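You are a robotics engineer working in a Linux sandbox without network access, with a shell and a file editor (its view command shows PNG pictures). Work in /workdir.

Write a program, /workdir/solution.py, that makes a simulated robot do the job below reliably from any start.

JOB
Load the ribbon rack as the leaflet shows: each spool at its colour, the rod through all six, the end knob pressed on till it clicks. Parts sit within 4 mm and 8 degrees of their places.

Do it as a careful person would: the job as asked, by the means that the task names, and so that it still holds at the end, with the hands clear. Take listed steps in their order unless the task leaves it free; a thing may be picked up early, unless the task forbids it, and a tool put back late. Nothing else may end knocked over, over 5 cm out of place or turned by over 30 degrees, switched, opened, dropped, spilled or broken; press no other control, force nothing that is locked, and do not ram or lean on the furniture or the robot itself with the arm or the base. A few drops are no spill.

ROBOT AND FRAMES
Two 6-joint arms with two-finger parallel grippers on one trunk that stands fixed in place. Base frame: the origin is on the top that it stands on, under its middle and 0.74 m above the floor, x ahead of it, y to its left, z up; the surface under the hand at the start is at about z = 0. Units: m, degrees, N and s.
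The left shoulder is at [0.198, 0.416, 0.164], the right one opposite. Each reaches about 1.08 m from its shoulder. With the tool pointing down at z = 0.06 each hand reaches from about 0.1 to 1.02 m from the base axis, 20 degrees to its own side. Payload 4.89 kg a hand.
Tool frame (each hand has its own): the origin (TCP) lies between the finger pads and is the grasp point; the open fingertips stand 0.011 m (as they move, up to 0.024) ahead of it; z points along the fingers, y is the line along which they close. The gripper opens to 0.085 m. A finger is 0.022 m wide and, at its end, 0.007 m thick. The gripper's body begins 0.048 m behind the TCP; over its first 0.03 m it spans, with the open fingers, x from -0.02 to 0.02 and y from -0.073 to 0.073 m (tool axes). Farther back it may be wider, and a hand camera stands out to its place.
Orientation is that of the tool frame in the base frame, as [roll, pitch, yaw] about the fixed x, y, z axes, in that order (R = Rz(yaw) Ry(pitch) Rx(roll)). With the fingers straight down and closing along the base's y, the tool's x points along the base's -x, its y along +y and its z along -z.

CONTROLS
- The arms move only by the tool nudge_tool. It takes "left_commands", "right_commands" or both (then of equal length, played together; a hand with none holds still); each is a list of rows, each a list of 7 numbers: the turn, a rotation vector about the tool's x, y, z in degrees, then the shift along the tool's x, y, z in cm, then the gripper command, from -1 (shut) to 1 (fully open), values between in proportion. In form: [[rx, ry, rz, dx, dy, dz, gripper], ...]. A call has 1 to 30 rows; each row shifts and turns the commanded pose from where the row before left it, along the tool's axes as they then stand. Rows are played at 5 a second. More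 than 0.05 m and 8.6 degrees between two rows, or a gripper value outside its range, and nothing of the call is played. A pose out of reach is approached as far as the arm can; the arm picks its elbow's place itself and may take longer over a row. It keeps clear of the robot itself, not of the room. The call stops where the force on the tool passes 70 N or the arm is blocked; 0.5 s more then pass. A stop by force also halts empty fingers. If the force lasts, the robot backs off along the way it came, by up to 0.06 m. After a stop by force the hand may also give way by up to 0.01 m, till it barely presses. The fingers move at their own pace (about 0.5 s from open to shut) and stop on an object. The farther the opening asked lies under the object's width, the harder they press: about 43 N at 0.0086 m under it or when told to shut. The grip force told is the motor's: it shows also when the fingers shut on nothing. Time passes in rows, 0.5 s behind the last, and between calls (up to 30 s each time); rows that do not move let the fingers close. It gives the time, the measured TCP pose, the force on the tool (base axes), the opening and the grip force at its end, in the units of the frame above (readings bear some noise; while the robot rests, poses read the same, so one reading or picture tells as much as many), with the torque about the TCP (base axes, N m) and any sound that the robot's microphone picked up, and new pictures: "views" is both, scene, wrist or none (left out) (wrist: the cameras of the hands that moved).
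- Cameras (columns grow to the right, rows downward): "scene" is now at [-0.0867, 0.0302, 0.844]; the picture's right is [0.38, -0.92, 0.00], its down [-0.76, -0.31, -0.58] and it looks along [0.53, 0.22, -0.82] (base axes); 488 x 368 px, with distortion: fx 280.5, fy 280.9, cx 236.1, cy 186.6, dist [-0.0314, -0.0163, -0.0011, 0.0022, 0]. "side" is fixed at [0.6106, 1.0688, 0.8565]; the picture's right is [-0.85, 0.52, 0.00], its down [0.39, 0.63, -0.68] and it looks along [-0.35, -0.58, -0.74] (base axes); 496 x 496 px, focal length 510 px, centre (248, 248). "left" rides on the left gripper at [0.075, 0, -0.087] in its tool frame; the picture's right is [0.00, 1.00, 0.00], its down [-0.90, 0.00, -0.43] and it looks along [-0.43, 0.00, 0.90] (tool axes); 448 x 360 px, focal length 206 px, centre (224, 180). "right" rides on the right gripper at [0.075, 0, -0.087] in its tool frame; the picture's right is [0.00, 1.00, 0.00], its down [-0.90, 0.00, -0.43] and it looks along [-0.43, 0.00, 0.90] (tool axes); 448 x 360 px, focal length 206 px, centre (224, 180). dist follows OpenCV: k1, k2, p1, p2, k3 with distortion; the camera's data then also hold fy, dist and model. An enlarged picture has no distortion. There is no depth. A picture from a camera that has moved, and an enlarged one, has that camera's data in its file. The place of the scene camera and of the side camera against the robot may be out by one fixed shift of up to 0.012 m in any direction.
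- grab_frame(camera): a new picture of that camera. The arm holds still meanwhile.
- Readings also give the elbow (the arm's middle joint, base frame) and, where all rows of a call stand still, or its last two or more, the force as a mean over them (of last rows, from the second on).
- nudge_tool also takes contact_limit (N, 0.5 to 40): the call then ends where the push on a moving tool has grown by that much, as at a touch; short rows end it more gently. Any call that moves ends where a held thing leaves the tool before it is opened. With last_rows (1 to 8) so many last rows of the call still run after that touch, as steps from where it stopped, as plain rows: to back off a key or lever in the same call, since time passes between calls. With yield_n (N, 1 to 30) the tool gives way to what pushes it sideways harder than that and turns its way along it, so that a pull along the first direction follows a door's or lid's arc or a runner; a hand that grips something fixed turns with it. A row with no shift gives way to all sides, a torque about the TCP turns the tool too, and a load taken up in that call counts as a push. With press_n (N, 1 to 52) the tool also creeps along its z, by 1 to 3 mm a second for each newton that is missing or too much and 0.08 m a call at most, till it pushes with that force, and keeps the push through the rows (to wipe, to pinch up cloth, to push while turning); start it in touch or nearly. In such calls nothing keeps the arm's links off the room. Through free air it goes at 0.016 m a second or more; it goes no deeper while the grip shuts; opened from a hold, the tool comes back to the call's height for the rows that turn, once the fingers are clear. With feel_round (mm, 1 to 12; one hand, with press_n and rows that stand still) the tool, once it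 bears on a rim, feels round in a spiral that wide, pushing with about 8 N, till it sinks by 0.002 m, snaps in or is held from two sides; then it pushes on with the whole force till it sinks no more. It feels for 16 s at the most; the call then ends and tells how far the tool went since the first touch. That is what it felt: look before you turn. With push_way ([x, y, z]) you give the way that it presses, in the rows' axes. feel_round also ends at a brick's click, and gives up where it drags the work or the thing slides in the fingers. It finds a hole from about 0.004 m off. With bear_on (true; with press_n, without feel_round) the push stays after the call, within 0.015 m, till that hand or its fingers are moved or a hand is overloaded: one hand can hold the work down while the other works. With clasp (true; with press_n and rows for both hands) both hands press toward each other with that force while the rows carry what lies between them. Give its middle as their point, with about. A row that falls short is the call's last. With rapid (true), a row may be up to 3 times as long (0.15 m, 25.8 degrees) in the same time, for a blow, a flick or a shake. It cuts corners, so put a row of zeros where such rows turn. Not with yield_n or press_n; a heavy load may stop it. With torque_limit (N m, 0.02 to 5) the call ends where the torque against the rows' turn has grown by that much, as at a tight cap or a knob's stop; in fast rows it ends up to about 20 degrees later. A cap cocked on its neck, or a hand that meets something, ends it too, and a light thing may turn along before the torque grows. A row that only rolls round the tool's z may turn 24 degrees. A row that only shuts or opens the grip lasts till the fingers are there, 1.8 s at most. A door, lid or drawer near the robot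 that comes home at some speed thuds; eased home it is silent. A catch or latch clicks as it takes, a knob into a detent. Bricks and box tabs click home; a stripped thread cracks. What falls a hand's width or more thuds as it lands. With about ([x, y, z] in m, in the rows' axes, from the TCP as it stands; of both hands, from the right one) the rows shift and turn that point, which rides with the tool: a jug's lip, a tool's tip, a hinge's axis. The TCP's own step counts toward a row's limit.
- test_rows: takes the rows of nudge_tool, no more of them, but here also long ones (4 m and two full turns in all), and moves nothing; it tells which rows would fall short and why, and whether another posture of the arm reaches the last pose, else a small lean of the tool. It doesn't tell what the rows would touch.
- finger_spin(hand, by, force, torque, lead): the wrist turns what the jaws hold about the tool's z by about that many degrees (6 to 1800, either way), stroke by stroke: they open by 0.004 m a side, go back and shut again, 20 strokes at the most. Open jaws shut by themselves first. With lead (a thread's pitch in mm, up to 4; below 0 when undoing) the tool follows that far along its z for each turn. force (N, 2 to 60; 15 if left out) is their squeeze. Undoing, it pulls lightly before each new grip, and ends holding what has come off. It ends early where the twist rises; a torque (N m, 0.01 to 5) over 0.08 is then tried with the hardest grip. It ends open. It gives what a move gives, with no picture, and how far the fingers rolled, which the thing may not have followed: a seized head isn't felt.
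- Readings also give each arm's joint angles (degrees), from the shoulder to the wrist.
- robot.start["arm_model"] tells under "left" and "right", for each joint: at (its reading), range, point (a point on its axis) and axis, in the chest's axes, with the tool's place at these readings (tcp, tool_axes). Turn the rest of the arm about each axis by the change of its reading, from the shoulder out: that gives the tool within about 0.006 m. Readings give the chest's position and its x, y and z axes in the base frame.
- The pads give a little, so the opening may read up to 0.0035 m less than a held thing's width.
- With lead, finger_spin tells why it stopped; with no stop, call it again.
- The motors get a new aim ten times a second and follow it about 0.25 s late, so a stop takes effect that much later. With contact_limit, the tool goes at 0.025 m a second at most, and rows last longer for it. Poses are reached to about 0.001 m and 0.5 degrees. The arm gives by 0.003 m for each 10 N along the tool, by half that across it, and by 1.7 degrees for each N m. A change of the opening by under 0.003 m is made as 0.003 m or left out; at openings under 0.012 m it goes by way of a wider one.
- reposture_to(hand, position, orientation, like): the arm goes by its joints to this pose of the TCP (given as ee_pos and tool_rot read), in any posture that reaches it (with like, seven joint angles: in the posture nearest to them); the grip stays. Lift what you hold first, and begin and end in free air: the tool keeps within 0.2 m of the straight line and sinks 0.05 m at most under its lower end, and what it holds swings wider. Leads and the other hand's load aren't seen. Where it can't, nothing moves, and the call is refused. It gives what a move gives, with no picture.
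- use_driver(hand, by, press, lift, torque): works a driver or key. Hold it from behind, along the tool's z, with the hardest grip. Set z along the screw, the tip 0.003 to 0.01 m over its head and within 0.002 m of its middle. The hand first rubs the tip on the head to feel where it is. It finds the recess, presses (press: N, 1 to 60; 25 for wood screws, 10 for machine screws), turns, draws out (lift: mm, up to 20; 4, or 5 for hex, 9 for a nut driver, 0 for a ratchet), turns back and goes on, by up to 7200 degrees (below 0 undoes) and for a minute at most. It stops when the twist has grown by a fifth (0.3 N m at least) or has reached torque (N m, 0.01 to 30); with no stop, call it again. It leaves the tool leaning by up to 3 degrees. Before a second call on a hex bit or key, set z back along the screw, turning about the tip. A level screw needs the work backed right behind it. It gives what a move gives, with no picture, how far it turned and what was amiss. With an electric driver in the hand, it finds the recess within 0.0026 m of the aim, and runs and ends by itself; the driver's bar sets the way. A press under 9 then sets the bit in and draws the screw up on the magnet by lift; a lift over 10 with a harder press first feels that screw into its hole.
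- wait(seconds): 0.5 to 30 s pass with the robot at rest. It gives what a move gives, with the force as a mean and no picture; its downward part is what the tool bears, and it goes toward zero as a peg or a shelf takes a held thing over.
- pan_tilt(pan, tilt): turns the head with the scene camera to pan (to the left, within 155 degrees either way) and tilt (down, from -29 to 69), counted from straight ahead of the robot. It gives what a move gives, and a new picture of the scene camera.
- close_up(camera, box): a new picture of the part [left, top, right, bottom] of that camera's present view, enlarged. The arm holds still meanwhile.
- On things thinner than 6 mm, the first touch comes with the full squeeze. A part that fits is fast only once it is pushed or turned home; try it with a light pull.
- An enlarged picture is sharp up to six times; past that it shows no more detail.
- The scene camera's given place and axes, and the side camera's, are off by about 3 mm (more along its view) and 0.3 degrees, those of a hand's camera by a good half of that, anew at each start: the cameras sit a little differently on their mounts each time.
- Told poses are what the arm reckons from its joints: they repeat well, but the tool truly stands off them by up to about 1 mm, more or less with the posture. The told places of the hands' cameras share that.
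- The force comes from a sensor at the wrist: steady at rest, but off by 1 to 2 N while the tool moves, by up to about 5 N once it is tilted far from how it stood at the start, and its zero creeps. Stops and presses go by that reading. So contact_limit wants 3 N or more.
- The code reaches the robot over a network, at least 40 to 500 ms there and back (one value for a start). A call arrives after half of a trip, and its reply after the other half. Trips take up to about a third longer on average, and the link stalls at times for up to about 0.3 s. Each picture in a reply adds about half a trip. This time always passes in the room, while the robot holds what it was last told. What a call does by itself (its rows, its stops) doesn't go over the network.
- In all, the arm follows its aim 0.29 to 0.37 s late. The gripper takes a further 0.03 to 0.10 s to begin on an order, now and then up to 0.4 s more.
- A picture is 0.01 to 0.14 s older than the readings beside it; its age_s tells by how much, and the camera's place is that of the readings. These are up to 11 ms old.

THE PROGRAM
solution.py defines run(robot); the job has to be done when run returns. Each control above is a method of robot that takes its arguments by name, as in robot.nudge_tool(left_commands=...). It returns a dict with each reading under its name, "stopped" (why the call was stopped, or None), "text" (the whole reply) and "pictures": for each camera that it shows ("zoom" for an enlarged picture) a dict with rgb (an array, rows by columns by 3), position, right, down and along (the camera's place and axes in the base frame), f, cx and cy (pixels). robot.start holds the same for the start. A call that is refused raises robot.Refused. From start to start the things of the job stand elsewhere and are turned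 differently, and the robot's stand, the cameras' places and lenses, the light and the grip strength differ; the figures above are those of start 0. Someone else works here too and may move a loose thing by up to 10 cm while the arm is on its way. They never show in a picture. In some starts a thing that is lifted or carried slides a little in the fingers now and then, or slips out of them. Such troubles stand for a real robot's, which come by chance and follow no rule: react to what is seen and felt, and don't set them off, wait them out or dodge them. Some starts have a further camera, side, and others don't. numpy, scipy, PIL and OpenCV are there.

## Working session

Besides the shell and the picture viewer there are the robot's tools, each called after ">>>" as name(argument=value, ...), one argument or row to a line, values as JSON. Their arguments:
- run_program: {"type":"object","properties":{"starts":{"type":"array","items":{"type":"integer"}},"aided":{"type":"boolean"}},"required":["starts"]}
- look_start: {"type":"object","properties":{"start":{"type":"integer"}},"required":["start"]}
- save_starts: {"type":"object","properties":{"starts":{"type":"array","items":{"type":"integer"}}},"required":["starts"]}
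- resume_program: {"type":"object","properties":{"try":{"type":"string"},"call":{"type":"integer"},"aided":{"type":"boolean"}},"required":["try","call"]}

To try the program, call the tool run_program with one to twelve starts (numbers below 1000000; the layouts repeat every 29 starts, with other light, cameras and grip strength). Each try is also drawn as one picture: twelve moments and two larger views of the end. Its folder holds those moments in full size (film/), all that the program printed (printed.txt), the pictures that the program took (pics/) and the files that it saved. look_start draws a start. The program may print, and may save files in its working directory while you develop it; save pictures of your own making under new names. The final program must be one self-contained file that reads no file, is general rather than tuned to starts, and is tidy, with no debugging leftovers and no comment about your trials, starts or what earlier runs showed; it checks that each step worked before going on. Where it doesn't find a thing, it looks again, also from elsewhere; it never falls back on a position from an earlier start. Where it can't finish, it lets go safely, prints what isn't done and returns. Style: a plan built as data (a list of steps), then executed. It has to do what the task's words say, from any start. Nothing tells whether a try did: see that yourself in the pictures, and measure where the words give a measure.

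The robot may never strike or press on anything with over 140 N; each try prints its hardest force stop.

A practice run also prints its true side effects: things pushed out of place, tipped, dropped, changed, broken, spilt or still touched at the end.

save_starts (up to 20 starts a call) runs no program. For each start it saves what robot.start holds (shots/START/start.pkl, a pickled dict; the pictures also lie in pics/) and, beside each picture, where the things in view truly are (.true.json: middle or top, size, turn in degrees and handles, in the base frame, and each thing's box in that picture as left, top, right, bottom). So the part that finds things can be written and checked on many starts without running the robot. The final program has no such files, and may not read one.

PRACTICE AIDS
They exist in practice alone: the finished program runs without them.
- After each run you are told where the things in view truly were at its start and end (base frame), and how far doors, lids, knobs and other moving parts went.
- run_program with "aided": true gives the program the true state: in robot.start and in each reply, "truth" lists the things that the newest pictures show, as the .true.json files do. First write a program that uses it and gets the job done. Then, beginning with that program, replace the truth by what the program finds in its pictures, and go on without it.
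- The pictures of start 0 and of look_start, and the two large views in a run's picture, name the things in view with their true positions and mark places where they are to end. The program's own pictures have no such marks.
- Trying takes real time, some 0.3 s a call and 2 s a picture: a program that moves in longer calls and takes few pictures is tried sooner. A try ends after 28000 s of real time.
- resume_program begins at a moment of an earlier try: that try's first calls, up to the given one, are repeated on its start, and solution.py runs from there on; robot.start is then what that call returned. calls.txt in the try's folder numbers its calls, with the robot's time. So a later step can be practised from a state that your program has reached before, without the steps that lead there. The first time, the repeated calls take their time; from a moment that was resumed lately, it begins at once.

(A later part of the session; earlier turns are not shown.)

```bash
cd /workdir; cat > summ.py <<'E'
import json,glob,pickle
for s in range(29):
    T={}
    for f in glob.glob(f'shots/{s}/pics/*.true.json'):
        for t in json.load(open(f))['things']: T[t['name']]=t
    d=pickle.load(open(f'shots/{s}/start.pkl','rb'))
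    print('==',s,list(d['pictures']),'L',d['left_ee_pos'],'R',d['right_ee_pos'],d['head pan, tilt'], d['chest position'], d['pictures']['scene']['position'], d['pictures']['scene']['f'], d['pictures']['left']['f'])
    for n,t in T.items():
        if any(k in n for k in('ribbon','rod')): print('   ',n,t['centre'],t.get('size'),t.get('yaw'),t.get('tilt'),t.get('foot_top_z'))
    print('    other:',[ (n,t['centre'][:2]) for n,t in T.items() if not any(k in n for k in('ribbon','rod'))])
E
python3 summ.py | head -180
```

```text
== 0 ['scene', 'right', 'left', 'side'] L [0.2074, 0.9177, 0.2606] R [0.383, 0.0621, 0.3078] [22.4, 54.8] [-0.0001, 0.0, 0.1639] [-0.0867  0.0302  0.844 ] 280.5 206.0
    ribbon rack [0.338, 0.327, 0.04] [0.229, 0.092, 0.062] -107.0 0 [0.009, 0.071]
    red ribbon spool [0.203, 0.082, 0.02] [0.056, 0.056, 0.026] -100.0 16 [-0.001, 0.041]
    orange ribbon spool [0.399, 0.531, 0.022] [0.056, 0.056, 0.026] 61.0 0 [0.009, 0.035]
    yellow ribbon spool [0.197, 0.18, 0.019] [0.056, 0.056, 0.026] 55.0 13 [-0.002, 0.041]
    green ribbon spool [0.319, 0.666, 0.022] [0.056, 0.056, 0.026] 77.0 0 [0.009, 0.035]
    blue ribbon spool [0.4, 0.697, 0.022] [0.056, 0.056, 0.026] 5.0 0 [0.009, 0.035]
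    purple ribbon spool [0.256, 0.584, 0.022] [0.056, 0.056, 0.026] 95.0 0 [0.009, 0.035]
    spool rod [0.458, 0.138, 0.03] [0.022, 0.022, 0.249] 180.0 90 [0.017, 0.043]
    rod end knob [0.487, 0.533, 0.02] [0.022, 0.022, 0.022] 115.0 0 [0.009, 0.031]
    rod rest [0.457, 0.14, 0.02] [0.17, 0.032, 0.022] -90.0 0 [0.009, 0.031]
    other: [('storage label', [0.267, 0.825]), ('label feeder', [0.293, 0.825]), ('washing soda box', [0.317, 0.965]), ('liner box', [0.317, 1.05]), ('polishing cloth', [0.285, -0.185]), ('carton leaflet', [0.516, 1.14])]
== 1 ['scene', 'right', 'left', 'side'] L [0.6397, 0.099, 0.2589] R [0.53, -0.3262, 0.3132] [-26.5, 62.6] [0.0001, 0.0, 0.1638] [-0.0981 -0.0309  0.8339] 237.2 206.0
    ribbon rack [0.311, -0.166, 0.04] [0.229, 0.092, 0.062] -14.0 0 [0.009, 0.071]
    red ribbon spool [0.188, -0.589, 0.018] [0.056, 0.056, 0.026] -24.0 12 [-0.002, 0.039]
    orange ribbon spool [0.371, -0.031, 0.022] [0.056, 0.056, 0.026] -89.0 0 [0.009, 0.035]
    yellow ribbon spool [0.198, -0.483, 0.021] [0.056, 0.056, 0.026] 0.0 17 [0.0, 0.041]
    green ribbon spool [0.212, 0.09, 0.022] [0.056, 0.056, 0.026] -73.0 0 [0.009, 0.035]
    blue ribbon spool [0.383, 0.052, 0.022] [0.056, 0.056, 0.026] -117.0 0 [0.009, 0.035]
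    purple ribbon spool [0.204, -0.034, 0.022] [0.056, 0.056, 0.026] -121.0 0 [0.009, 0.035]
    spool rod [0.451, -0.453, 0.03] [0.022, 0.022, 0.249] -179.0 90 [0.017, 0.043]
    rod end knob [0.463, -0.003, 0.02] [0.022, 0.022, 0.022] -45.0 0 [0.009, 0.031]
    ribbon rack leaflet [0.622, -0.249, 0.142] [0.42, 0.193, 0.265] -89.0 0 [0.009, 0.274]
    rod rest [0.45, -0.45, 0.02] [0.17, 0.032, 0.022] -89.0 0 [0.009, 0.031]
    other: [('grey work board', [0.463, -0.25]), ('label feeder', [0.293, 0.225]), ('storage label', [0.267, 0.225])]
== 2 ['scene', 'right', 'left', 'side'] L [0.3506, 0.8958, 0.2734] R [0.4667, 0.0874, 0.2612] [31.5, 63.2] [0.0, 0.0002, 0.164] [-0.1018  0.0357  0.8332] 236.6 206.0
    ribbon rack [0.375, 0.44, 0.04] [0.229, 0.092, 0.062] -86.0 0 [0.009, 0.071]
    red ribbon spool [0.254, 0.014, 0.022] [0.056, 0.056, 0.026] 169.0 0 [0.009, 0.035]
    orange ribbon spool [0.38, 0.615, 0.022] [0.056, 0.056, 0.026] -75.0 0 [0.009, 0.035]
    yellow ribbon spool [0.215, 0.13, 0.022] [0.056, 0.056, 0.026] -79.0 0 [0.009, 0.035]
    green ribbon spool [0.244, 0.711, 0.022] [0.056, 0.056, 0.026] -90.0 0 [0.009, 0.035]
    blue ribbon spool [0.392, 0.701, 0.022] [0.056, 0.056, 0.026] -105.0 0 [0.009, 0.035]
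    purple ribbon spool [0.217, 0.599, 0.022] [0.056, 0.056, 0.026] 103.0 0 [0.009, 0.035]
    spool rod [0.452, 0.154, 0.03] [0.022, 0.022, 0.249] 180.0 90 [0.017, 0.043]
    rod end knob [0.464, 0.654, 0.02] [0.022, 0.022, 0.022] 41.0 0 [0.009, 0.031]
    rod rest [0.451, 0.156, 0.02] [0.17, 0.032, 0.022] -90.0 0 [0.009, 0.031]
    ribbon rack leaflet [0.627, 0.355, 0.142] [0.42, 0.193, 0.265] -90.0 0 [0.009, 0.274]
    other: [('storage label', [0.267, 0.825]), ('label feeder', [0.293, 0.825]), ('washing soda box', [0.317, 0.965]), ('liner box', [0.317, 1.05]), ('carton leaflet', [0.516, 1.14])]
== 3 ['scene', 'right', 'left', 'side'] L [0.3507, 0.8923, 0.3215] R [0.3843, 0.0536, 0.3266] [20.3, 52.6] [-0.0001, 0.0001, 0.1642] [-0.0833  0.0284  0.8472] 236.9 206.0
    ribbon rack [0.326, 0.366, 0.04] [0.229, 0.092, 0.062] -19.0 0 [0.009, 0.071]
    red ribbon spool [0.22, 0.036, 0.022] [0.056, 0.056, 0.026] 105.0 0 [0.009, 0.035]
    orange ribbon spool [0.398, 0.535, 0.022] [0.056, 0.056, 0.026] -147.0 0 [0.009, 0.035]
    yellow ribbon spool [0.275, 0.231, 0.022] [0.056, 0.056, 0.026] 107.0 0 [0.009, 0.035]
    green ribbon spool [0.203, 0.639, 0.02] [0.056, 0.056, 0.026] -148.0 16 [-0.003, 0.043]
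    blue ribbon spool [0.411, 0.688, 0.022] [0.056, 0.056, 0.026] 73.0 0 [0.009, 0.035]
    purple ribbon spool [0.294, 0.546, 0.022] [0.056, 0.056, 0.026] 171.0 0 [0.009, 0.035]
    spool rod [0.458, 0.138, 0.03] [0.022, 0.022, 0.249] 180.0 90 [0.017, 0.043]
    rod end knob [0.437, 0.614, 0.02] [0.022, 0.022, 0.022] -21.0 0 [0.009, 0.031]
    rod rest [0.457, 0.14, 0.02] [0.17, 0.032, 0.022] -90.0 0 [0.009, 0.031]
    other: [('storage label', [0.267, 0.825]), ('label feeder', [0.293, 0.825]), ('washing soda box', [0.317, 0.965]), ('liner box', [0.317, 1.05]), ('carton leaflet', [0.516, 1.14]), ('polishing cloth', [0.285, -0.185])]
== 4 ['scene', 'right', 'left', 'side'] L [0.2065, 0.9261, 0.3198] R [0.4724, 0.0429, 0.3081] [36.5, 56.7] [0.0001, 0.0001, 0.164] [-0.0982  0.0457  0.8414] 242.4 206.0
    ribbon rack [0.347, 0.374, 0.04] [0.229, 0.092, 0.062] -25.0 0 [0.009, 0.071]
    red ribbon spool [0.311, -0.047, 0.022] [0.056, 0.056, 0.026] 4.0 0 [0.009, 0.035]
    orange ribbon spool [0.375, 0.552, 0.022] [0.056, 0.056, 0.026] -4.0 0 [0.009, 0.035]
    yellow ribbon spool [0.218, 0.068, 0.022] [0.056, 0.056, 0.026] 83.0 0 [0.009, 0.035]
    green ribbon spool [0.251, 0.704, 0.022] [0.056, 0.056, 0.026] 150.0 0 [0.009, 0.035]
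    blue ribbon spool [0.416, 0.693, 0.022] [0.056, 0.056, 0.026] 150.0 0 [0.009, 0.035]
    purple ribbon spool [0.264, 0.557, 0.022] [0.056, 0.056, 0.026] -113.0 0 [0.009, 0.035]
    spool rod [0.458, 0.138, 0.03] [0.022, 0.022, 0.249] 180.0 90 [0.017, 0.043]
    rod end knob [0.47, 0.54, 0.02] [0.022, 0.022, 0.022] -159.0 0 [0.009, 0.031]
    rod rest [0.457, 0.14, 0.02] [0.17, 0.032, 0.022] -90.0 0 [0.009, 0.031]
    ribbon rack leaflet [0.631, 0.34, 0.142] [0.42, 0.193, 0.265] -90.0 0 [0.009, 0.274]
    other: [('storage label', [0.267, 0.825]), ('label feeder', [0.293, 0.825]), ('washing soda box', [0.317, 0.965]), ('liner box', [0.317, 1.05]), ('polishing cloth', [0.285, -0.185])]
== 5 ['scene', 'right', 'left', 'side'] L [0.3504, 0.895, 0.3376] R [0.3855, 0.0444, 0.3231] [42.2, 60.3] [0.0001, 0.0, 0.1641] [-0.1065  0.0486  0.8368] 243.2 206.0
    ribbon rack [0.333, 0.359, 0.04] [0.229, 0.092, 0.062] 104.0 0 [0.009, 0.071]
    red ribbon spool [0.316, 0.017, 0.022] [0.056, 0.056, 0.026] -172.0 0 [0.009, 0.035]
    orange ribbon spool [0.385, 0.53, 0.022] [0.056, 0.056, 0.026] -13.0 0 [0.009, 0.035]
    yellow ribbon spool [0.201, 0.115, 0.02] [0.056, 0.056, 0.026] -67.0 15 [-0.002, 0.041]
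    green ribbon spool [0.244, 0.679, 0.022] [0.056, 0.056, 0.026] 71.0 0 [0.009, 0.035]
    blue ribbon spool [0.363, 0.697, 0.022] [0.056, 0.056, 0.026] -147.0 0 [0.009, 0.035]
    purple ribbon spool [0.234, 0.594, 0.022] [0.056, 0.056, 0.026] 76.0 0 [0.009, 0.035]
    spool rod [0.458, 0.138, 0.03] [0.022, 0.022, 0.249] 180.0 90 [0.017, 0.043]
    rod end knob [0.47, 0.482, 0.02] [0.022, 0.022, 0.022] -40.0 0 [0.009, 0.031]
    rod rest [0.457, 0.14, 0.02] [0.17, 0.032, 0.022] -90.0 0 [0.009, 0.031]
    other: [('storage label', [0.267, 0.825]), ('label feeder', [0.293, 0.825]), ('washing soda box', [0.317, 0.965]), ('liner box', [0.317, 1.05]), ('carton leaflet', [0.516, 1.14]), ('polishing cloth', [0.285, -0.185])]
== 6 ['scene', 'right', 'left', 'side'] L [0.2069, 0.9219, 0.2895] R [0.4722, 0.0451, 0.2996] [39.8, 61.2] [0.0, -0.0, 0.1639] [-0.1053  0.0455  0.8357] 244.4 206.0
    ribbon rack [0.384, 0.343, 0.04] [0.229, 0.092, 0.062] 12.0 0 [0.009, 0.071]
    red ribbon spool [0.263, -0.026, 0.022] [0.056, 0.056, 0.026] -117.0 0 [0.009, 0.035]
    orange ribbon spool [0.377, 0.556, 0.022] [0.056, 0.056, 0.026] -91.0 0 [0.009, 0.035]
    yellow ribbon spool [0.221, 0.188, 0.022] [0.056, 0.056, 0.026] -27.0 0 [0.009, 0.035]
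    green ribbon spool [0.268, 0.63, 0.022] [0.056, 0.056, 0.026] -5.0 0 [0.009, 0.035]
    blue ribbon spool [0.414, 0.669, 0.022] [0.056, 0.056, 0.026] 2.0 0 [0.009, 0.035]
    purple ribbon spool [0.256, 0.53, 0.022] [0.056, 0.056, 0.026] -162.0 0 [0.009, 0.035]
    spool rod [0.446, 0.133, 0.03] [0.022, 0.022, 0.249] 179.0 90 [0.017, 0.043]
    rod end knob [0.445, 0.456, 0.02] [0.022, 0.022, 0.022] -55.0 0 [0.009, 0.031]
    rod rest [0.445, 0.135, 0.02] [0.17, 0.032, 0.022] -91.0 0 [0.009, 0.031]
    ribbon rack leaflet [0.622, 0.332, 0.142] [0.42, 0.193, 0.265] -91.0 0 [0.009, 0.274]
    other: [('storage label', [0.267, 0.825]), ('label feeder', [0.293, 0.825]), ('washing soda box', [0.317, 0.965]), ('liner box', [0.317, 1.05]), ('polishing cloth', [0.285, -0.185])]
== 7 ['scene', 'right', 'left', 'side'] L [0.554, 0.0895, 0.3421] R [0.5129, -0.2817, 0.2717] [-24.9, 63.9] [0.0001, 0.0001, 0.164] [-0.0989 -0.0283  0.8324] 252.1 206.0
    ribbon rack [0.322, -0.177, 0.04] [0.229, 0.092, 0.062] -178.0 0 [0.009, 0.071]
    red ribbon spool [0.282, -0.535, 0.022] [0.056, 0.056, 0.026] 109.0 0 [0.009, 0.035]
    orange ribbon spool [0.338, -0.026, 0.022] [0.056, 0.056, 0.026] 25.0 0 [0.009, 0.035]
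    yellow ribbon spool [0.162, -0.489, 0.022] [0.056, 0.056, 0.026] -156.0 0 [0.009, 0.035]
    green ribbon spool [0.146, 0.059, 0.019] [0.056, 0.056, 0.026] 138.0 14 [-0.003, 0.042]
    blue ribbon spool [0.329, 0.115, 0.022] [0.056, 0.056, 0.026] 22.0 0 [0.009, 0.035]
    purple ribbon spool [0.195, -0.04, 0.022] [0.056, 0.056, 0.026] -122.0 0 [0.009, 0.035]
    spool rod [0.406, -0.428, 0.03] [0.022, 0.022, 0.249] -180.0 90 [0.017, 0.043]
    rod end knob [0.411, 0.028, 0.02] [0.022, 0.022, 0.022] 14.0 0 [0.009, 0.031]
    ribbon rack leaflet [0.578, -0.225, 0.142] [0.42, 0.193, 0.265] -90.0 0 [0.009, 0.274]
    rod rest [0.406, -0.426, 0.02] [0.17, 0.032, 0.022] -90.0 0 [0.009, 0.031]
    other: [('grey work board', [0.42, -0.226])]
== 8 ['scene', 'right', 'left', 'side'] L [0.207, 0.9233, 0.3159] R [0.4713, 0.0545, 0.2559] [48.2, 53.0] [-0.0001, -0.0, 0.164] [-0.1058  0.0607  0.8466] 237.6 206.0
    ribbon rack [0.353, 0.394, 0.04] [0.229, 0.092, 0.062] 170.0 0 [0.009, 0.071]
    red ribbon spool [0.196, 0.074, 0.019] [0.056, 0.056, 0.026] -41.0 13 [-0.002, 0.04]
    orange ribbon spool [0.382, 0.56, 0.022] [0.056, 0.056, 0.026] -90.0 0 [0.009, 0.035]
    yellow ribbon spool [0.29, 0.097, 0.022] [0.056, 0.056, 0.026] -111.0 0 [0.009, 0.035]
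    green ribbon spool [0.292, 0.706, 0.022] [0.056, 0.056, 0.026] -111.0 0 [0.009, 0.035]
    blue ribbon spool [0.435, 0.718, 0.022] [0.056, 0.056, 0.026] 9.0 0 [0.009, 0.035]
    purple ribbon spool [0.269, 0.531, 0.022] [0.056, 0.056, 0.026] 150.0 0 [0.009, 0.035]
    spool rod [0.458, 0.138, 0.03] [0.022, 0.022, 0.249] 180.0 90 [0.017, 0.043]
    rod end knob [0.466, 0.521, 0.02] [0.022, 0.022, 0.022] 41.0 0 [0.009, 0.031]
    rod rest [0.457, 0.14, 0.02] [0.17, 0.032, 0.022] -90.0 0 [0.009, 0.031]
    ribbon rack leaflet [0.631, 0.34, 0.142] [0.42, 0.193, 0.265] -90.0 0 [0.009, 0.274]
    other: [('storage label', [0.267, 0.825]), ('label feeder', [0.293, 0.825]), ('washing soda box', [0.317, 0.965]), ('liner box', [0.317, 1.05]), ('grey work board', [0.472, 0.34])]
== 9 ['scene', 'right', 'left', 'side'] L [0.2073, 0.9182, 0.2905] R [0.4701, 0.0698, 0.2578] [29.3, 64.5] [-0.0, 0.0001, 0.1641] [-0.1021  0.0326  0.8316] 247.6 206.0
    ribbon rack [0.317, 0.326, 0.04] [0.229, 0.092, 0.062] -81.0 0 [0.009, 0.071]
    red ribbon spool [0.202, 0.049, 0.022] [0.056, 0.056, 0.026] -116.0 0 [0.009, 0.035]
    orange ribbon spool [0.367, 0.534, 0.022] [0.056, 0.056, 0.026] -89.0 0 [0.009, 0.035]
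    yellow ribbon spool [0.281, 0.103, 0.022] [0.056, 0.056, 0.026] -89.0 0 [0.009, 0.035]
    green ribbon spool [0.199, 0.632, 0.022] [0.056, 0.056, 0.026] 116.0 0 [0.009, 0.035]
    blue ribbon spool [0.38, 0.607, 0.022] [0.056, 0.056, 0.026] -95.0 0 [0.009, 0.035]
    purple ribbon spool [0.211, 0.438, 0.022] [0.056, 0.056, 0.026] -2.0 0 [0.009, 0.035]
    spool rod [0.447, 0.112, 0.03] [0.022, 0.022, 0.249] -179.0 90 [0.017, 0.043]
    rod end knob [0.453, 0.577, 0.02] [0.022, 0.022, 0.022] 95.0 0 [0.009, 0.031]
    rod rest [0.446, 0.115, 0.02] [0.17, 0.032, 0.022] -89.0 0 [0.009, 0.031]
    ribbon rack leaflet [0.617, 0.316, 0.142] [0.42, 0.193, 0.265] -89.0 0 [0.009, 0.274]
    other: [('storage label', [0.267, 0.825]), ('label feeder', [0.293, 0.825]), ('washing soda box', [0.317, 0.965]), ('liner box', [0.317, 1.05]), ('grey work board', [0.459, 0.315])]
== 10 ['scene', 'right', 'left', 'side'] L [0.3939, 1.0333, 0.3266] R [0.3874, 0.0303, 0.3564] [21.2, 57.1] [0.0002, 0.0, 0.1639] [-0.0888  0.0276  0.841 ] 264.6 206.0
    ribbon rack [0.31, 0.396, 0.04] [0.229, 0.092, 0.062] -9.0 0 [0.009, 0.071]
    red ribbon spool [0.252, -0.005, 0.022] [0.056, 0.056, 0.026] -126.0 0 [0.009, 0.035]
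    orange ribbon spool [0.332, 0.556, 0.022] [0.056, 0.056, 0.026] -75.0 0 [0.009, 0.035]
    yellow ribbon spool [0.205, 0.209, 0.022] [0.056, 0.056, 0.026] -59.0 0 [0.009, 0.035]
    green ribbon spool [0.263, 0.671, 0.022] [0.056, 0.056, 0.026] 83.0 0 [0.009, 0.035]
    blue ribbon spool [0.419, 0.643, 0.022] [0.056, 0.056, 0.026] -159.0 0 [0.009, 0.035]
    purple ribbon spool [0.236, 0.561, 0.022] [0.056, 0.056, 0.026] -48.0 0 [0.009, 0.035]
    spool rod [0.438, 0.122, 0.03] [0.022, 0.022, 0.249] -180.0 90 [0.017, 0.043]
    rod end knob [0.437, 0.523, 0.02] [0.022, 0.022, 0.022] -142.0 0 [0.009, 0.031]
    rod rest [0.437, 0.124, 0.02] [0.17, 0.032, 0.022] -90.0 0 [0.009, 0.031]
    other: [('carton leaflet', [0.516, 1.14]), ('liner box', [0.317, 1.05]), ('washing soda box', [0.317, 0.965]), ('storage label', [0.267, 0.825]), ('label feeder', [0.293, 0.825]), ('polishing cloth', [0.285, -0.185])]
== 11 ['scene', 'right', 'left', 'side'] L [0.2077, 0.9187, 0.3356] R [0.4722, 0.0399, 0.308] [21.7, 58.1] [0.0001, -0.0, 0.1639] [-0.0901  0.0277  0.8397] 241.6 206.0
    ribbon rack [0.388, 0.373, 0.04] [0.229, 0.092, 0.062] 28.0 0 [0.009, 0.071]
    red ribbon spool [0.202, -0.004, 0.02] [0.056, 0.056, 0.026] -28.0 15 [-0.003, 0.042]
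    orange ribbon spool [0.363, 0.538, 0.022] [0.056, 0.056, 0.026] 140.0 0 [0.009, 0.035]
    yellow ribbon spool [0.231, 0.119, 0.022] [0.056, 0.056, 0.026] 33.0 0 [0.009, 0.035]
    green ribbon spool [0.292, 0.66, 0.022] [0.056, 0.056, 0.026] -90.0 0 [0.009, 0.035]
    blue ribbon spool [0.409, 0.698, 0.022] [0.056, 0.056, 0.026] 20.0 0 [0.009, 0.035]
    purple ribbon spool [0.206, 0.633, 0.021] [0.056, 0.056, 0.026] -94.0 17 [-0.001, 0.042]
    spool rod [0.458, 0.138, 0.03] [0.022, 0.022, 0.249] 180.0 90 [0.017, 0.043]
    rod end knob [0.449, 0.5, 0.02] [0.022, 0.022, 0.022] -122.0 0 [0.009, 0.031]
    rod rest [0.457, 0.14, 0.02] [0.17, 0.032, 0.022] -90.0 0 [0.009, 0.031]
    ribbon rack leaflet [0.631, 0.34, 0.142] [0.42, 0.193, 0.265] -90.0 0 [0.009, 0.274]
    other: [('storage label', [0.267, 0.825]), ('label feeder', [0.293, 0.825]), ('washing soda box', [0.317, 0.965]), ('liner box', [0.317, 1.05]), ('polishing cloth', [0.285, -0.185])]
== 12 ['scene', 'right', 'left', 'side'] L [0.4063, 0.5082, 0.2912] R [0.4746, 0.0055, 0.2783] [41.2, 54.3] [0.0001, -0.0001, 0.1638] [-0.0999  0.0526  0.8448] 267.4 206.0
    ribbon rack [0.346, 0.36, 0.04] [0.229, 0.092, 0.062] -90.0 0 [0.009, 0.071]
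    red ribbon spool [0.313, -0.033, 0.022] [0.056, 0.056, 0.026] -104.0 0 [0.009, 0.035]
    orange ribbon spool [0.39, 0.612, 0.022] [0.056, 0.056, 0.026] -176.0 0 [0.009, 0.035]
    yellow ribbon spool [0.247, 0.1, 0.022] [0.056, 0.056, 0.026] -155.0 0 [0.009, 0.035]
    green ribbon spool [0.3, 0.702, 0.022] [0.056, 0.056, 0.026] -175.0 0 [0.009, 0.035]
    blue ribbon spool [0.398, 0.729, 0.022] [0.056, 0.056, 0.026] -87.0 0 [0.009, 0.035]
    purple ribbon spool [0.278, 0.604, 0.022] [0.056, 0.056, 0.026] -116.0 0 [0.009, 0.035]
    spool rod [0.458, 0.138, 0.03] [0.022, 0.022, 0.249] 180.0 90 [0.017, 0.043]
    rod end knob [0.481, 0.529, 0.02] [0.022, 0.022, 0.022] 43.0 0 [0.009, 0.031]
    rod rest [0.457, 0.14, 0.02] [0.17, 0.032, 0.022] -90.0 0 [0.009, 0.031]
    ribbon rack leaflet [0.631, 0.34, 0.142] [0.42, 0.193, 0.265] -90.0 0 [0.009, 0.274]
    other: [('grey work board', [0.472, 0.34]), ('polishing cloth', [0.285, -0.185]), ('storage label', [0.267, 0.825]), ('label feeder', [0.293, 0.825])]
== 13 ['scene', 'right', 'left', 'side'] L [0.207, 0.922, 0.2637] R [0.3832, 0.0632, 0.3636] [46.6, 59.0] [-0.0001, -0.0, 0.1638] [-0.1092  0.0537  0.8384] 242.7 206.0
    ribbon rack [0.388, 0.419, 0.04] [0.229, 0.092, 0.062] 29.0 0 [0.009, 0.071]
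    red ribbon spool [0.307, -0.006, 0.022] [0.056, 0.056, 0.026] -146.0 0 [0.009, 0.035]
    orange ribbon spool [0.382, 0.56, 0.022] [0.056, 0.056, 0.026] -90.0 0 [0.009, 0.035]
    yellow ribbon spool [0.321, 0.083, 0.022] [0.056, 0.056, 0.026] -115.0 0 [0.009, 0.035]
    green ribbon spool [0.204, 0.638, 0.02] [0.056, 0.056, 0.026] -123.0 16 [-0.003, 0.044]
    blue ribbon spool [0.385, 0.692, 0.022] [0.056, 0.056, 0.026] 71.0 0 [0.009, 0.035]
    purple ribbon spool [0.292, 0.56, 0.022] [0.056, 0.056, 0.026] -90.0 0 [0.009, 0.035]
    spool rod [0.458, 0.138, 0.03] [0.022, 0.022, 0.249] 180.0 90 [0.017, 0.043]
    rod end knob [0.491, 0.571, 0.02] [0.022, 0.022, 0.022] 90.0 0 [0.009, 0.031]
    rod rest [0.457, 0.14, 0.02] [0.17, 0.032, 0.022] -90.0 0 [0.009, 0.031]
    other: [('storage label', [0.267, 0.825]), ('label feeder', [0.293, 0.825]), ('washing soda box', [0.317, 0.965]), ('liner box', [0.317, 1.05]), ('carton leaflet', [0.516, 1.14]), ('polishing cloth', [0.285, -0.185])]
== 14 ['scene', 'right', 'left', 'side'] L [0.3503, 0.8949, 0.2625] R [0.475, 0.0213, 0.3161] [29.0, 61.1] [0.0001, 0.0002, 0.1639] [-0.0978  0.0344  0.8357] 282.7 206.0
    ribbon rack [0.35, 0.373, 0.04] [0.229, 0.092, 0.062] 160.0 0 [0.009, 0.071]
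    red ribbon spool [0.227, 0.028, 0.022] [0.056, 0.056, 0.026] -4.0 0 [0.009, 0.035]Traceback (most recent call last):
  File "/workdir/summ.py", line 9, in <module>
    if any(k in n for k in('ribbon','rod')): print('   ',n,t['centre'],t.get('size'),t.get('yaw'),t.get('tilt'),t.get('foot_top_z'))
                                             ~~~~~^^^^^^^^^^^^^^^^^^^^^^^^^^^^^^^^^^^^^^^^^^^^^^^^^^^^^^^^^^^^^^^^^^^^^^^^^^^^^^^^^^
BrokenPipeError: [Errno 32] Broken pipe
```

```bash
cd /workdir; mkdir -p v; python3 -c "
import cv2,numpy as np
for k,rng in enumerate([range(0,12),range(12,24),range(24,29)]):
    ims=[cv2.imread(f'shots/{s}/pics/000_scene.png') for s in rng]
    ims=[cv2.putText(cv2.resize(i,(488,368)),str(s),(5,25),0,1,(0,0,255),2) for i,s in zip(ims,rng)]
    while len(ims)%4: ims.append(ims[0]*0)
    cv2.imwrite(f'v/scenes{k}.png',np.vstack([np.hstack(ims[i:i+4]) for i in range(0,len(ims),4)]))
"
```

```text
(no output)
```

View /workdir/v/scenes0.png

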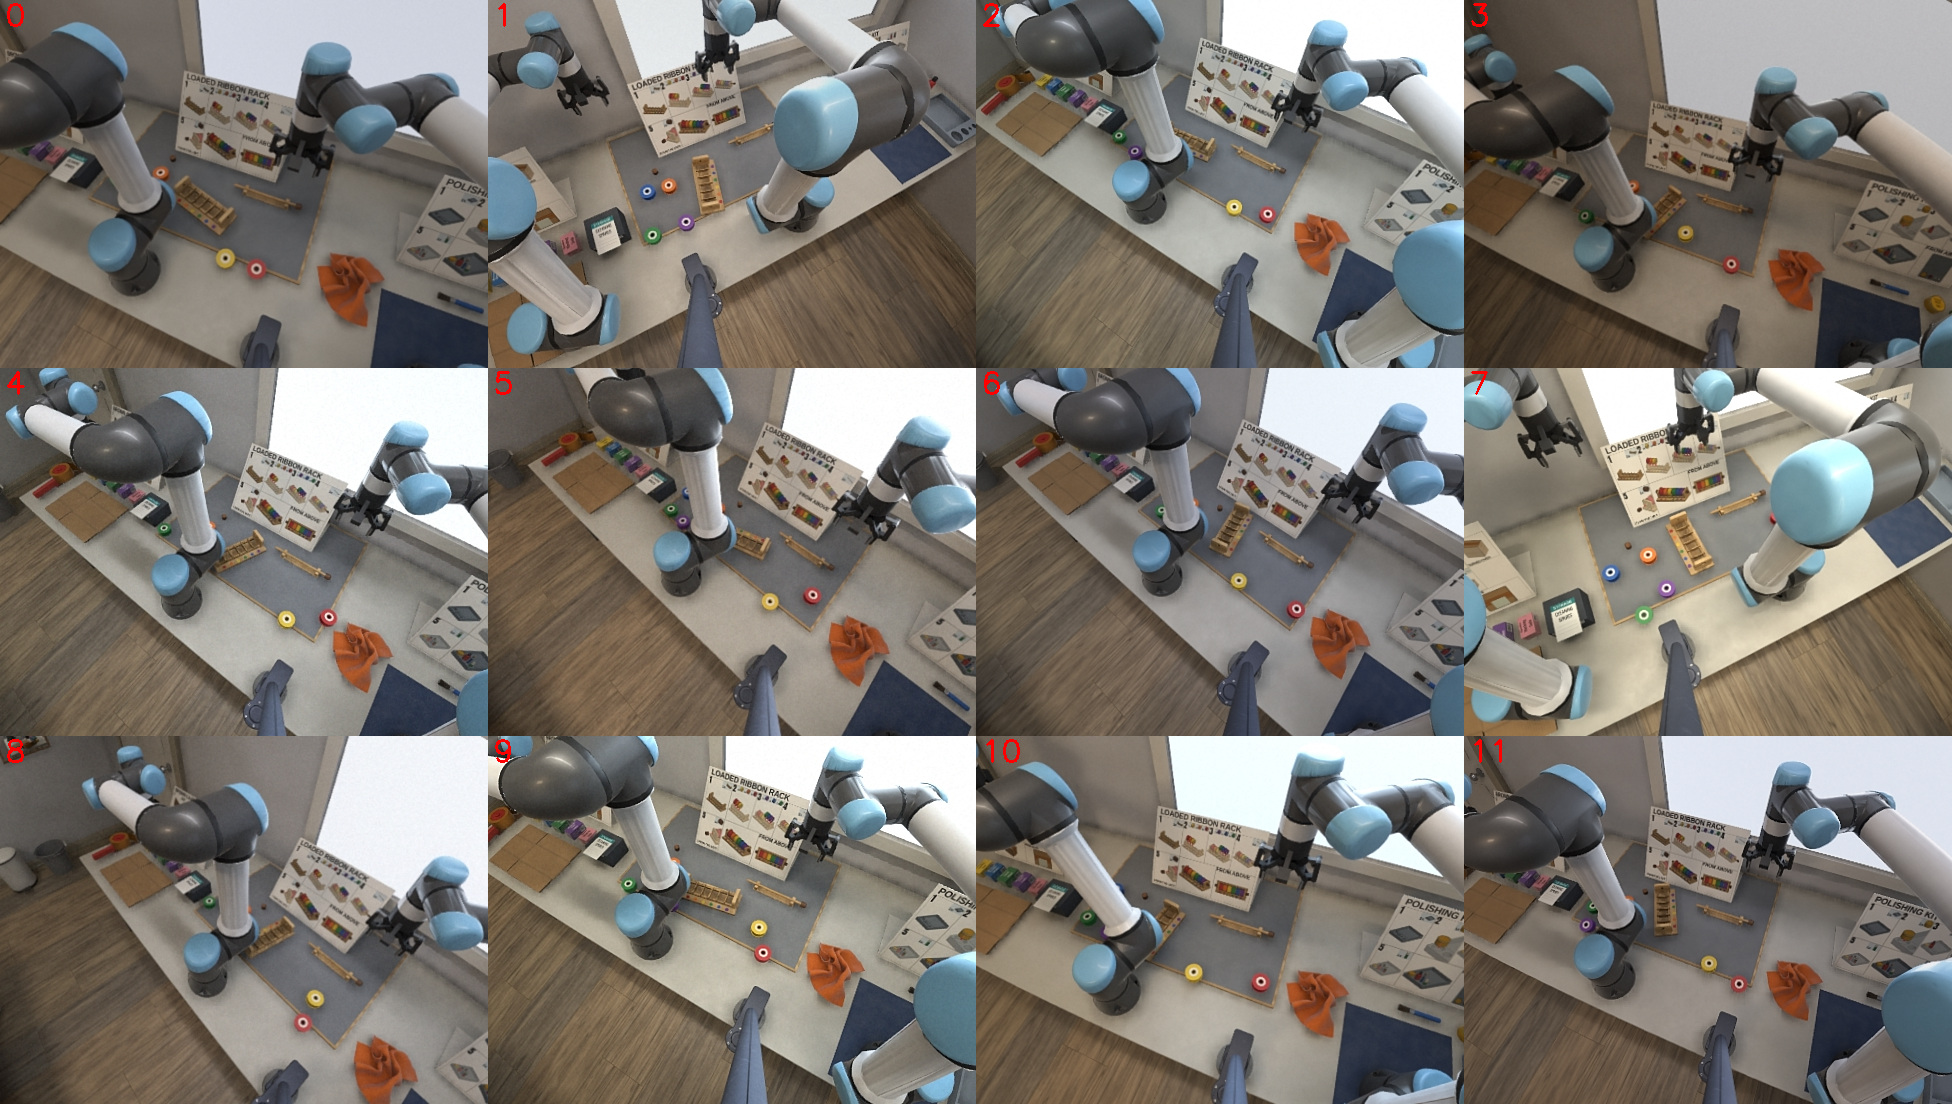

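```bash
cd /workdir; cat > summ2.py <<'E'
import json,glob,pickle
for s in range(29):
    T={}
    for f in glob.glob(f'shots/{s}/pics/*.true.json'):
        for t in json.load(open(f))['things']: T[t['name']]=t
    d=pickle.load(open(f'shots/{s}/start.pkl','rb'))
    g=lambda n:(T[n]['centre'][:2],T[n]['yaw']) if n in T else None
    print(s,len(d['pictures']),'rack',g('ribbon rack'),'rest',g('rod rest'),'knob',g('rod end knob')[0] if g('rod end knob') else None,'leaf',g('ribbon rack leaflet'),'tilts',[t['tilt'] for n,t in T.items() if 'ribbon spool' in n])
E
python3 summ2.py; grep -h -o '"name": "grey work board[^}]*}' shots/*/pics/*.true.json | head -3
```

```text
0 4 rack ([0.338, 0.327], -107.0) rest ([0.457, 0.14], -90.0) knob [0.487, 0.533] leaf None tilts [16, 0, 13, 0, 0, 0]
1 4 rack ([0.311, -0.166], -14.0) rest ([0.45, -0.45], -89.0) knob [0.463, -0.003] leaf ([0.622, -0.249], -89.0) tilts [12, 0, 17, 0, 0, 0]
2 4 rack ([0.375, 0.44], -86.0) rest ([0.451, 0.156], -90.0) knob [0.464, 0.654] leaf ([0.627, 0.355], -90.0) tilts [0, 0, 0, 0, 0, 0]
3 4 rack ([0.326, 0.366], -19.0) rest ([0.457, 0.14], -90.0) knob [0.437, 0.614] leaf None tilts [0, 0, 0, 16, 0, 0]
4 4 rack ([0.347, 0.374], -25.0) rest ([0.457, 0.14], -90.0) knob [0.47, 0.54] leaf ([0.631, 0.34], -90.0) tilts [0, 0, 0, 0, 0, 0]
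5 4 rack ([0.333, 0.359], 104.0) rest ([0.457, 0.14], -90.0) knob [0.47, 0.482] leaf None tilts [0, 0, 15, 0, 0, 0]
6 4 rack ([0.384, 0.343], 12.0) rest ([0.445, 0.135], -91.0) knob [0.445, 0.456] leaf ([0.622, 0.332], -91.0) tilts [0, 0, 0, 0, 0, 0]
7 4 rack ([0.322, -0.177], -178.0) rest ([0.406, -0.426], -90.0) knob [0.411, 0.028] leaf ([0.578, -0.225], -90.0) tilts [0, 0, 0, 14, 0, 0]
8 4 rack ([0.353, 0.394], 170.0) rest ([0.457, 0.14], -90.0) knob [0.466, 0.521] leaf ([0.631, 0.34], -90.0) tilts [13, 0, 0, 0, 0, 0]
9 4 rack ([0.317, 0.326], -81.0) rest ([0.446, 0.115], -89.0) knob [0.453, 0.577] leaf ([0.617, 0.316], -89.0) tilts [0, 0, 0, 0, 0, 0]
10 4 rack ([0.31, 0.396], -9.0) rest ([0.437, 0.124], -90.0) knob [0.437, 0.523] leaf None tilts [0, 0, 0, 0, 0, 0]
11 4 rack ([0.388, 0.373], 28.0) rest ([0.457, 0.14], -90.0) knob [0.449, 0.5] leaf ([0.631, 0.34], -90.0) tilts [15, 0, 0, 0, 0, 17]
12 4 rack ([0.346, 0.36], -90.0) rest ([0.457, 0.14], -90.0) knob [0.481, 0.529] leaf ([0.631, 0.34], -90.0) tilts [0, 0, 0, 0, 0, 0]
13 4 rack ([0.388, 0.419], 29.0) rest ([0.457, 0.14], -90.0) knob [0.491, 0.571] leaf None tilts [0, 0, 0, 16, 0, 0]
14 4 rack ([0.35, 0.373], 160.0) rest ([0.45, 0.111], -90.0) knob [0.449, 0.58] leaf ([0.622, 0.312], -90.0) tilts [0, 0, 0, 0, 0, 0]
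15 4 rack ([0.363, 0.376], 149.0) rest ([0.452, 0.142], -90.0) knob [0.447, 0.523] leaf ([0.625, 0.343], -90.0) tilts [0, 0, 14, 0, 0, 0]
16 4 rack ([0.375, 0.352], -20.0) rest ([0.436, 0.128], -91.0) knob [0.469, 0.545] leaf None tilts [0, 0, 12, 0, 0, 0]
17 4 rack ([0.393, 0.373], 167.0) rest ([0.457, 0.14], -90.0) knob [0.449, 0.468] leaf ([0.631, 0.34], -90.0) tilts [0, 0, 0, 0, 0, 0]
18 4 rack ([0.276, 0.374], 2.0) rest ([0.406, 0.141], -87.0) knob [0.383, 0.598] leaf ([0.57, 0.349], -87.0) tilts [0, 0, 0, 0, 0, 0]
19 4 rack ([0.352, 0.339], -104.0) rest ([0.457, 0.14], -90.0) knob [0.446, 0.519] leaf ([0.631, 0.34], -90.0) tilts [0, 0, 14, 13, 0, 0]
20 4 rack ([0.333, 0.407], -113.0) rest ([0.449, 0.158], -90.0) knob [0.475, 0.55] leaf ([0.624, 0.357], -90.0) tilts [0, 0, 0, 0, 0, 0]
21 4 rack ([0.31, 0.338], -89.0) rest ([0.425, 0.12], -89.0) knob [0.421, 0.588] leaf ([0.595, 0.323], -89.0) tilts [0, 0, 0, 0, 0, 0]
22 4 rack ([0.348, 0.397], -85.0) rest ([0.457, 0.14], -90.0) knob [0.489, 0.518] leaf None tilts [0, 0, 0, 15, 15, 0]
23 4 rack ([0.331, 0.36], -92.0) rest ([0.435, 0.137], -92.0) knob [0.418, 0.443] leaf ([0.615, 0.331], -92.0) tilts [0, 0, 0, 0, 0, 0]
24 4 rack ([0.334, 0.07], -91.0) rest ([0.44, -0.153], -91.0) knob [0.416, 0.177] leaf ([0.619, 0.043], -91.0) tilts [0, 0, 0, 0, 0, 12]
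25 4 rack ([0.362, -0.173], -170.0) rest None knob [0.445, 0.016] leaf None tilts [0, 0, 0, 0, 14, 14]
26 4 rack ([0.335, 0.359], -91.0) rest ([0.44, 0.136], -91.0) knob [0.435, 0.586] leaf ([0.619, 0.332], -91.0) tilts [0, 0, 0, 0, 0, 0]
27 4 rack ([0.379, -0.237], -169.0) rest ([0.456, -0.443], -90.0) knob [0.422, -0.087] leaf ([0.629, -0.242], -90.0) tilts [0, 0, 15, 0, 0, 0]
28 4 rack ([0.32, 0.34], -89.0) rest ([0.435, 0.122], -89.0) knob [0.428, 0.448] leaf ([0.605, 0.324], -89.0) tilts [0, 0, 0, 0, 0, 0]
"name": "grey work board", "centre": [0.463, -0.25, 0.005], "size": [0.78, 0.52, 0.009], "yaw": -89.0, "tilt": 0, "foot_top_z": [0.0, 0.009], "box": [0, 0, 256, 177]}
"name": "grey work board", "centre": [0.463, -0.25, 0.005], "size": [0.78, 0.52, 0.009], "yaw": -89.0, "tilt": 0, "foot_top_z": [0.0, 0.009], "box": [13, 0, 448, 213]}
"name": "grey work board", "centre": [0.463, -0.25, 0.005], "size": [0.78, 0.52, 0.009], "yaw": -89.0, "tilt": 0, "foot_top_z": [0.0, 0.009], "box": [119, 85, 293, 247]}
```

```bash
cd /workdir; cat > solution.py <<'E'
def run(robot):
    r=robot.close_up(camera="scene", box=[130,55,275,165])
    print(r['text'])
    print({k:v for k,v in r['pictures']['zoom'].items() if k!='rgb'}, r['pictures']['zoom']['rgb'].shape)
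    robot.close_up(camera="scene", box=[130,65,205,120])
    robot.close_up(camera="scene", box=[190,55,265,110])
    robot.close_up(camera="scene", box=[135,105,210,160])
    robot.close_up(camera="scene", box=[190,90,265,145])
    robot.close_up(camera="scene", box=[180,150,260,215])
    print([t for t in robot.start.get('truth',[])])
E
```

```text
(no output)
```

>>> run_program(
  starts=[1],
  aided=true,
)

```text
start 1: the program ran to its end; ended at 1 s after 6 calls; force stops 0; side effects: none; picture: runs/004_start1/film.png
truly, at the start (base frame, m): ribbon rack middle [0.311, -0.166, 0.04], turned -14.0 degrees; red ribbon spool middle [0.188, -0.589, 0.018], turned -24.0 degrees; orange ribbon spool middle [0.371, -0.031, 0.022], turned -89.0 degrees; yellow ribbon spool middle [0.198, -0.483, 0.021], turned 0.0 degrees; green ribbon spool middle [0.212, 0.09, 0.022], turned -73.0 degrees; blue ribbon spool middle [0.383, 0.052, 0.022], turned -117.0 degrees; purple ribbon spool middle [0.204, -0.034, 0.022], turned -121.0 degrees; spool rod middle [0.451, -0.453, 0.03], turned -179.0 degrees; rod end knob middle [0.463, -0.003, 0.02], turned -45.0 degrees; ribbon rack leaflet middle [0.622, -0.249, 0.142], turned -89.0 degrees; grey work board middle [0.463, -0.25, 0.005], turned -89.0 degrees; rod rest middle [0.45, -0.45, 0.02], turned -89.0 degrees; label feeder middle [0.293, 0.225, 0.038], turned -90.0 degrees; storage label middle [0.267, 0.225, 0.075], turned -90.0 degrees
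truly, at the end (base frame, m): ribbon rack middle [0.311, -0.166, 0.04], turned -14.0 degrees; red ribbon spool middle [0.188, -0.589, 0.018], turned -24.0 degrees; orange ribbon spool middle [0.371, -0.031, 0.022], turned -89.0 degrees; yellow ribbon spool middle [0.198, -0.483, 0.021], turned 0.0 degrees; green ribbon spool middle [0.212, 0.09, 0.022], turned -73.0 degrees; blue ribbon spool middle [0.383, 0.052, 0.022], turned -117.0 degrees; purple ribbon spool middle [0.204, -0.034, 0.022], turned -121.0 degrees; spool rod middle [0.451, -0.453, 0.03], turned -179.0 degrees; rod end knob middle [0.463, -0.003, 0.02], turned -45.0 degrees; ribbon rack leaflet middle [0.622, -0.249, 0.142], turned -89.0 degrees; grey work board middle [0.463, -0.25, 0.005], turned -89.0 degrees; rod rest middle [0.45, -0.45, 0.02], turned -89.0 degrees; label feeder middle [0.293, 0.225, 0.038], turned -90.0 degrees; storage label middle [0.267, 0.225, 0.075], turned -90.0 degrees
3.30 times; it has an f, cx and cy of its own
{'position': array([-0.0981, -0.0309,  0.8339]), 'right': array([-0.4462, -0.8949,  0.    ]), 'down': array([-0.7948,  0.3963, -0.4595]), 'along': array([ 0.4112, -0.205 , -0.8882]), 'f': 782.4, 'cx': 358.8, 'cy': 443.0, 'age_s': 0.019} (372, 488, 3)
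[{'name': 'ribbon rack', 'centre': [0.311, -0.166, 0.04], 'size': [0.229, 0.092, 0.062], 'yaw': -14.0, 'tilt': 0, 'foot_top_z': [0.009, 0.071]}, {'name': 'red ribbon spool', 'centre': [0.188, -0.589, 0.018], 'size': [0.056, 0.056, 0.026], 'yaw': -24.0, 'tilt': 12, 'foot_top_z': [-0.002, 0.039]}, {'name': 'orange ribbon spool', 'centre': [0.371, -0.031, 0.022], 'size': [0.056, 0.056, 0.026], 'yaw': -89.0, 'tilt': 0, 'foot_top_z': [0.009, 0.035]}, {'name': 'yellow ribbon spool', 'centre': [0.198, -0.483, 0.021], 'size': [0.056, 0.056, 0.026], 'yaw': 0.0, 'tilt': 17, 'foot_top_z': [0.0, 0.041]}, {'name': 'green ribbon spool', 'centre': [0.212, 0.09, 0.022], 'size': [0.056, 0.056, 0.026], 'yaw': -73.0, 'tilt': 0, 'foot_top_z': [0.009, 0.035]}, {'name': 'blue ribbon spool', 'centre': [0.383, 0.052, 0.022], 'size': [0.056, 0.056, 0.026], 'yaw': -117.0, 'tilt': 0, 'foot_top_z': [0.009, 0.035]}, {'name': 'purple ribbon spool', 'centre': [0.204, -0.034, 0.022], 'size': [0.056, 0.056, 0.026], 'yaw': -121.0, 'tilt': 0, 'foot_top_z': [0.009, 0.035]}, {'name': 'spool rod', 'centre': [0.451, -0.453, 0.03], 'size': [0.022, 0.022, 0.249], 'yaw': -179.0, 'tilt': 90, 'foot_top_z': [0.017, 0.043]}, {'name': 'rod end knob', 'centre': [0.463, -0.003, 0.02], 'size': [0.022, 0.022, 0.022], 'yaw': -45.0, 'tilt': 0, 'foot_top_z': [0.009, 0.031]}, {'name': 'ribbon rack leaflet', 'centre': [0.622, -0.249, 0.142], 'size': [0.42, 0.193, 0.265], 'yaw': -89.0, 'tilt': 0, 'foot_top_z': [0.009, 0.274]}, {'name': 'grey work board', 'centre': [0.463, -0.25, 0.005], 'size': [0.78, 0.52, 0.009], 'yaw': -89.0, 'tilt': 0, 'foot_top_z': [0.0, 0.009]}, {'name': 'rod rest', 'centre': [0.45, -0.45, 0.02], 'size': [0.17, 0.032, 0.022], 'yaw': -89.0, 'tilt': 0, 'foot_top_z': [0.009, 0.031]}, {'name': 'label feeder',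 'centre': [0.293, 0.225, 0.038], 'size': [0.12, 0.118, 0.075], 'yaw': -90.0, 'tilt': 0, 'foot_top_z': [0.0, 0.075]}, {'name': 'storage label', 'centre': [0.267, 0.225, 0.075], 'size': [0.076, 0.114, 0.0], 'yaw': -90.0, 'tilt': 0, 'foot_top_z': [0.075, 0.076]}]
```

```bash
cd /workdir; ls runs/004_start1 runs/004_start1/pics; cat runs/004_start1/calls.txt; python3 -c "
import cv2,numpy as np,glob
fs=sorted(glob.glob('runs/004_start1/pics/*zoom*.png'))
ims=[cv2.resize(cv2.imread(f),(650,490),interpolation=cv2.INTER_CUBIC) for f in fs]
cv2.imwrite('v/a.png',np.vstack([np.hstack(ims[:3]),np.hstack(ims[3:6])]))
"
```

```text
runs/004_start1:
calls.txt
film
film.png
pics
printed.txt
solution.py

runs/004_start1/pics:
000_left.json
000_left.png
000_right.json
000_right.png
000_scene.json
000_scene.png
000_side.json
000_side.png
001_zoom.json
001_zoom.png
002_zoom.json
002_zoom.png
003_zoom.json
003_zoom.png
004_zoom.json
004_zoom.png
005_zoom.json
005_zoom.png
006_zoom.json
006_zoom.png
1 0.1 s close_up
2 0.2 s close_up
3 0.3 s close_up
4 0.4 s close_up
5 0.5 s close_up
6 0.6 s close_up
```

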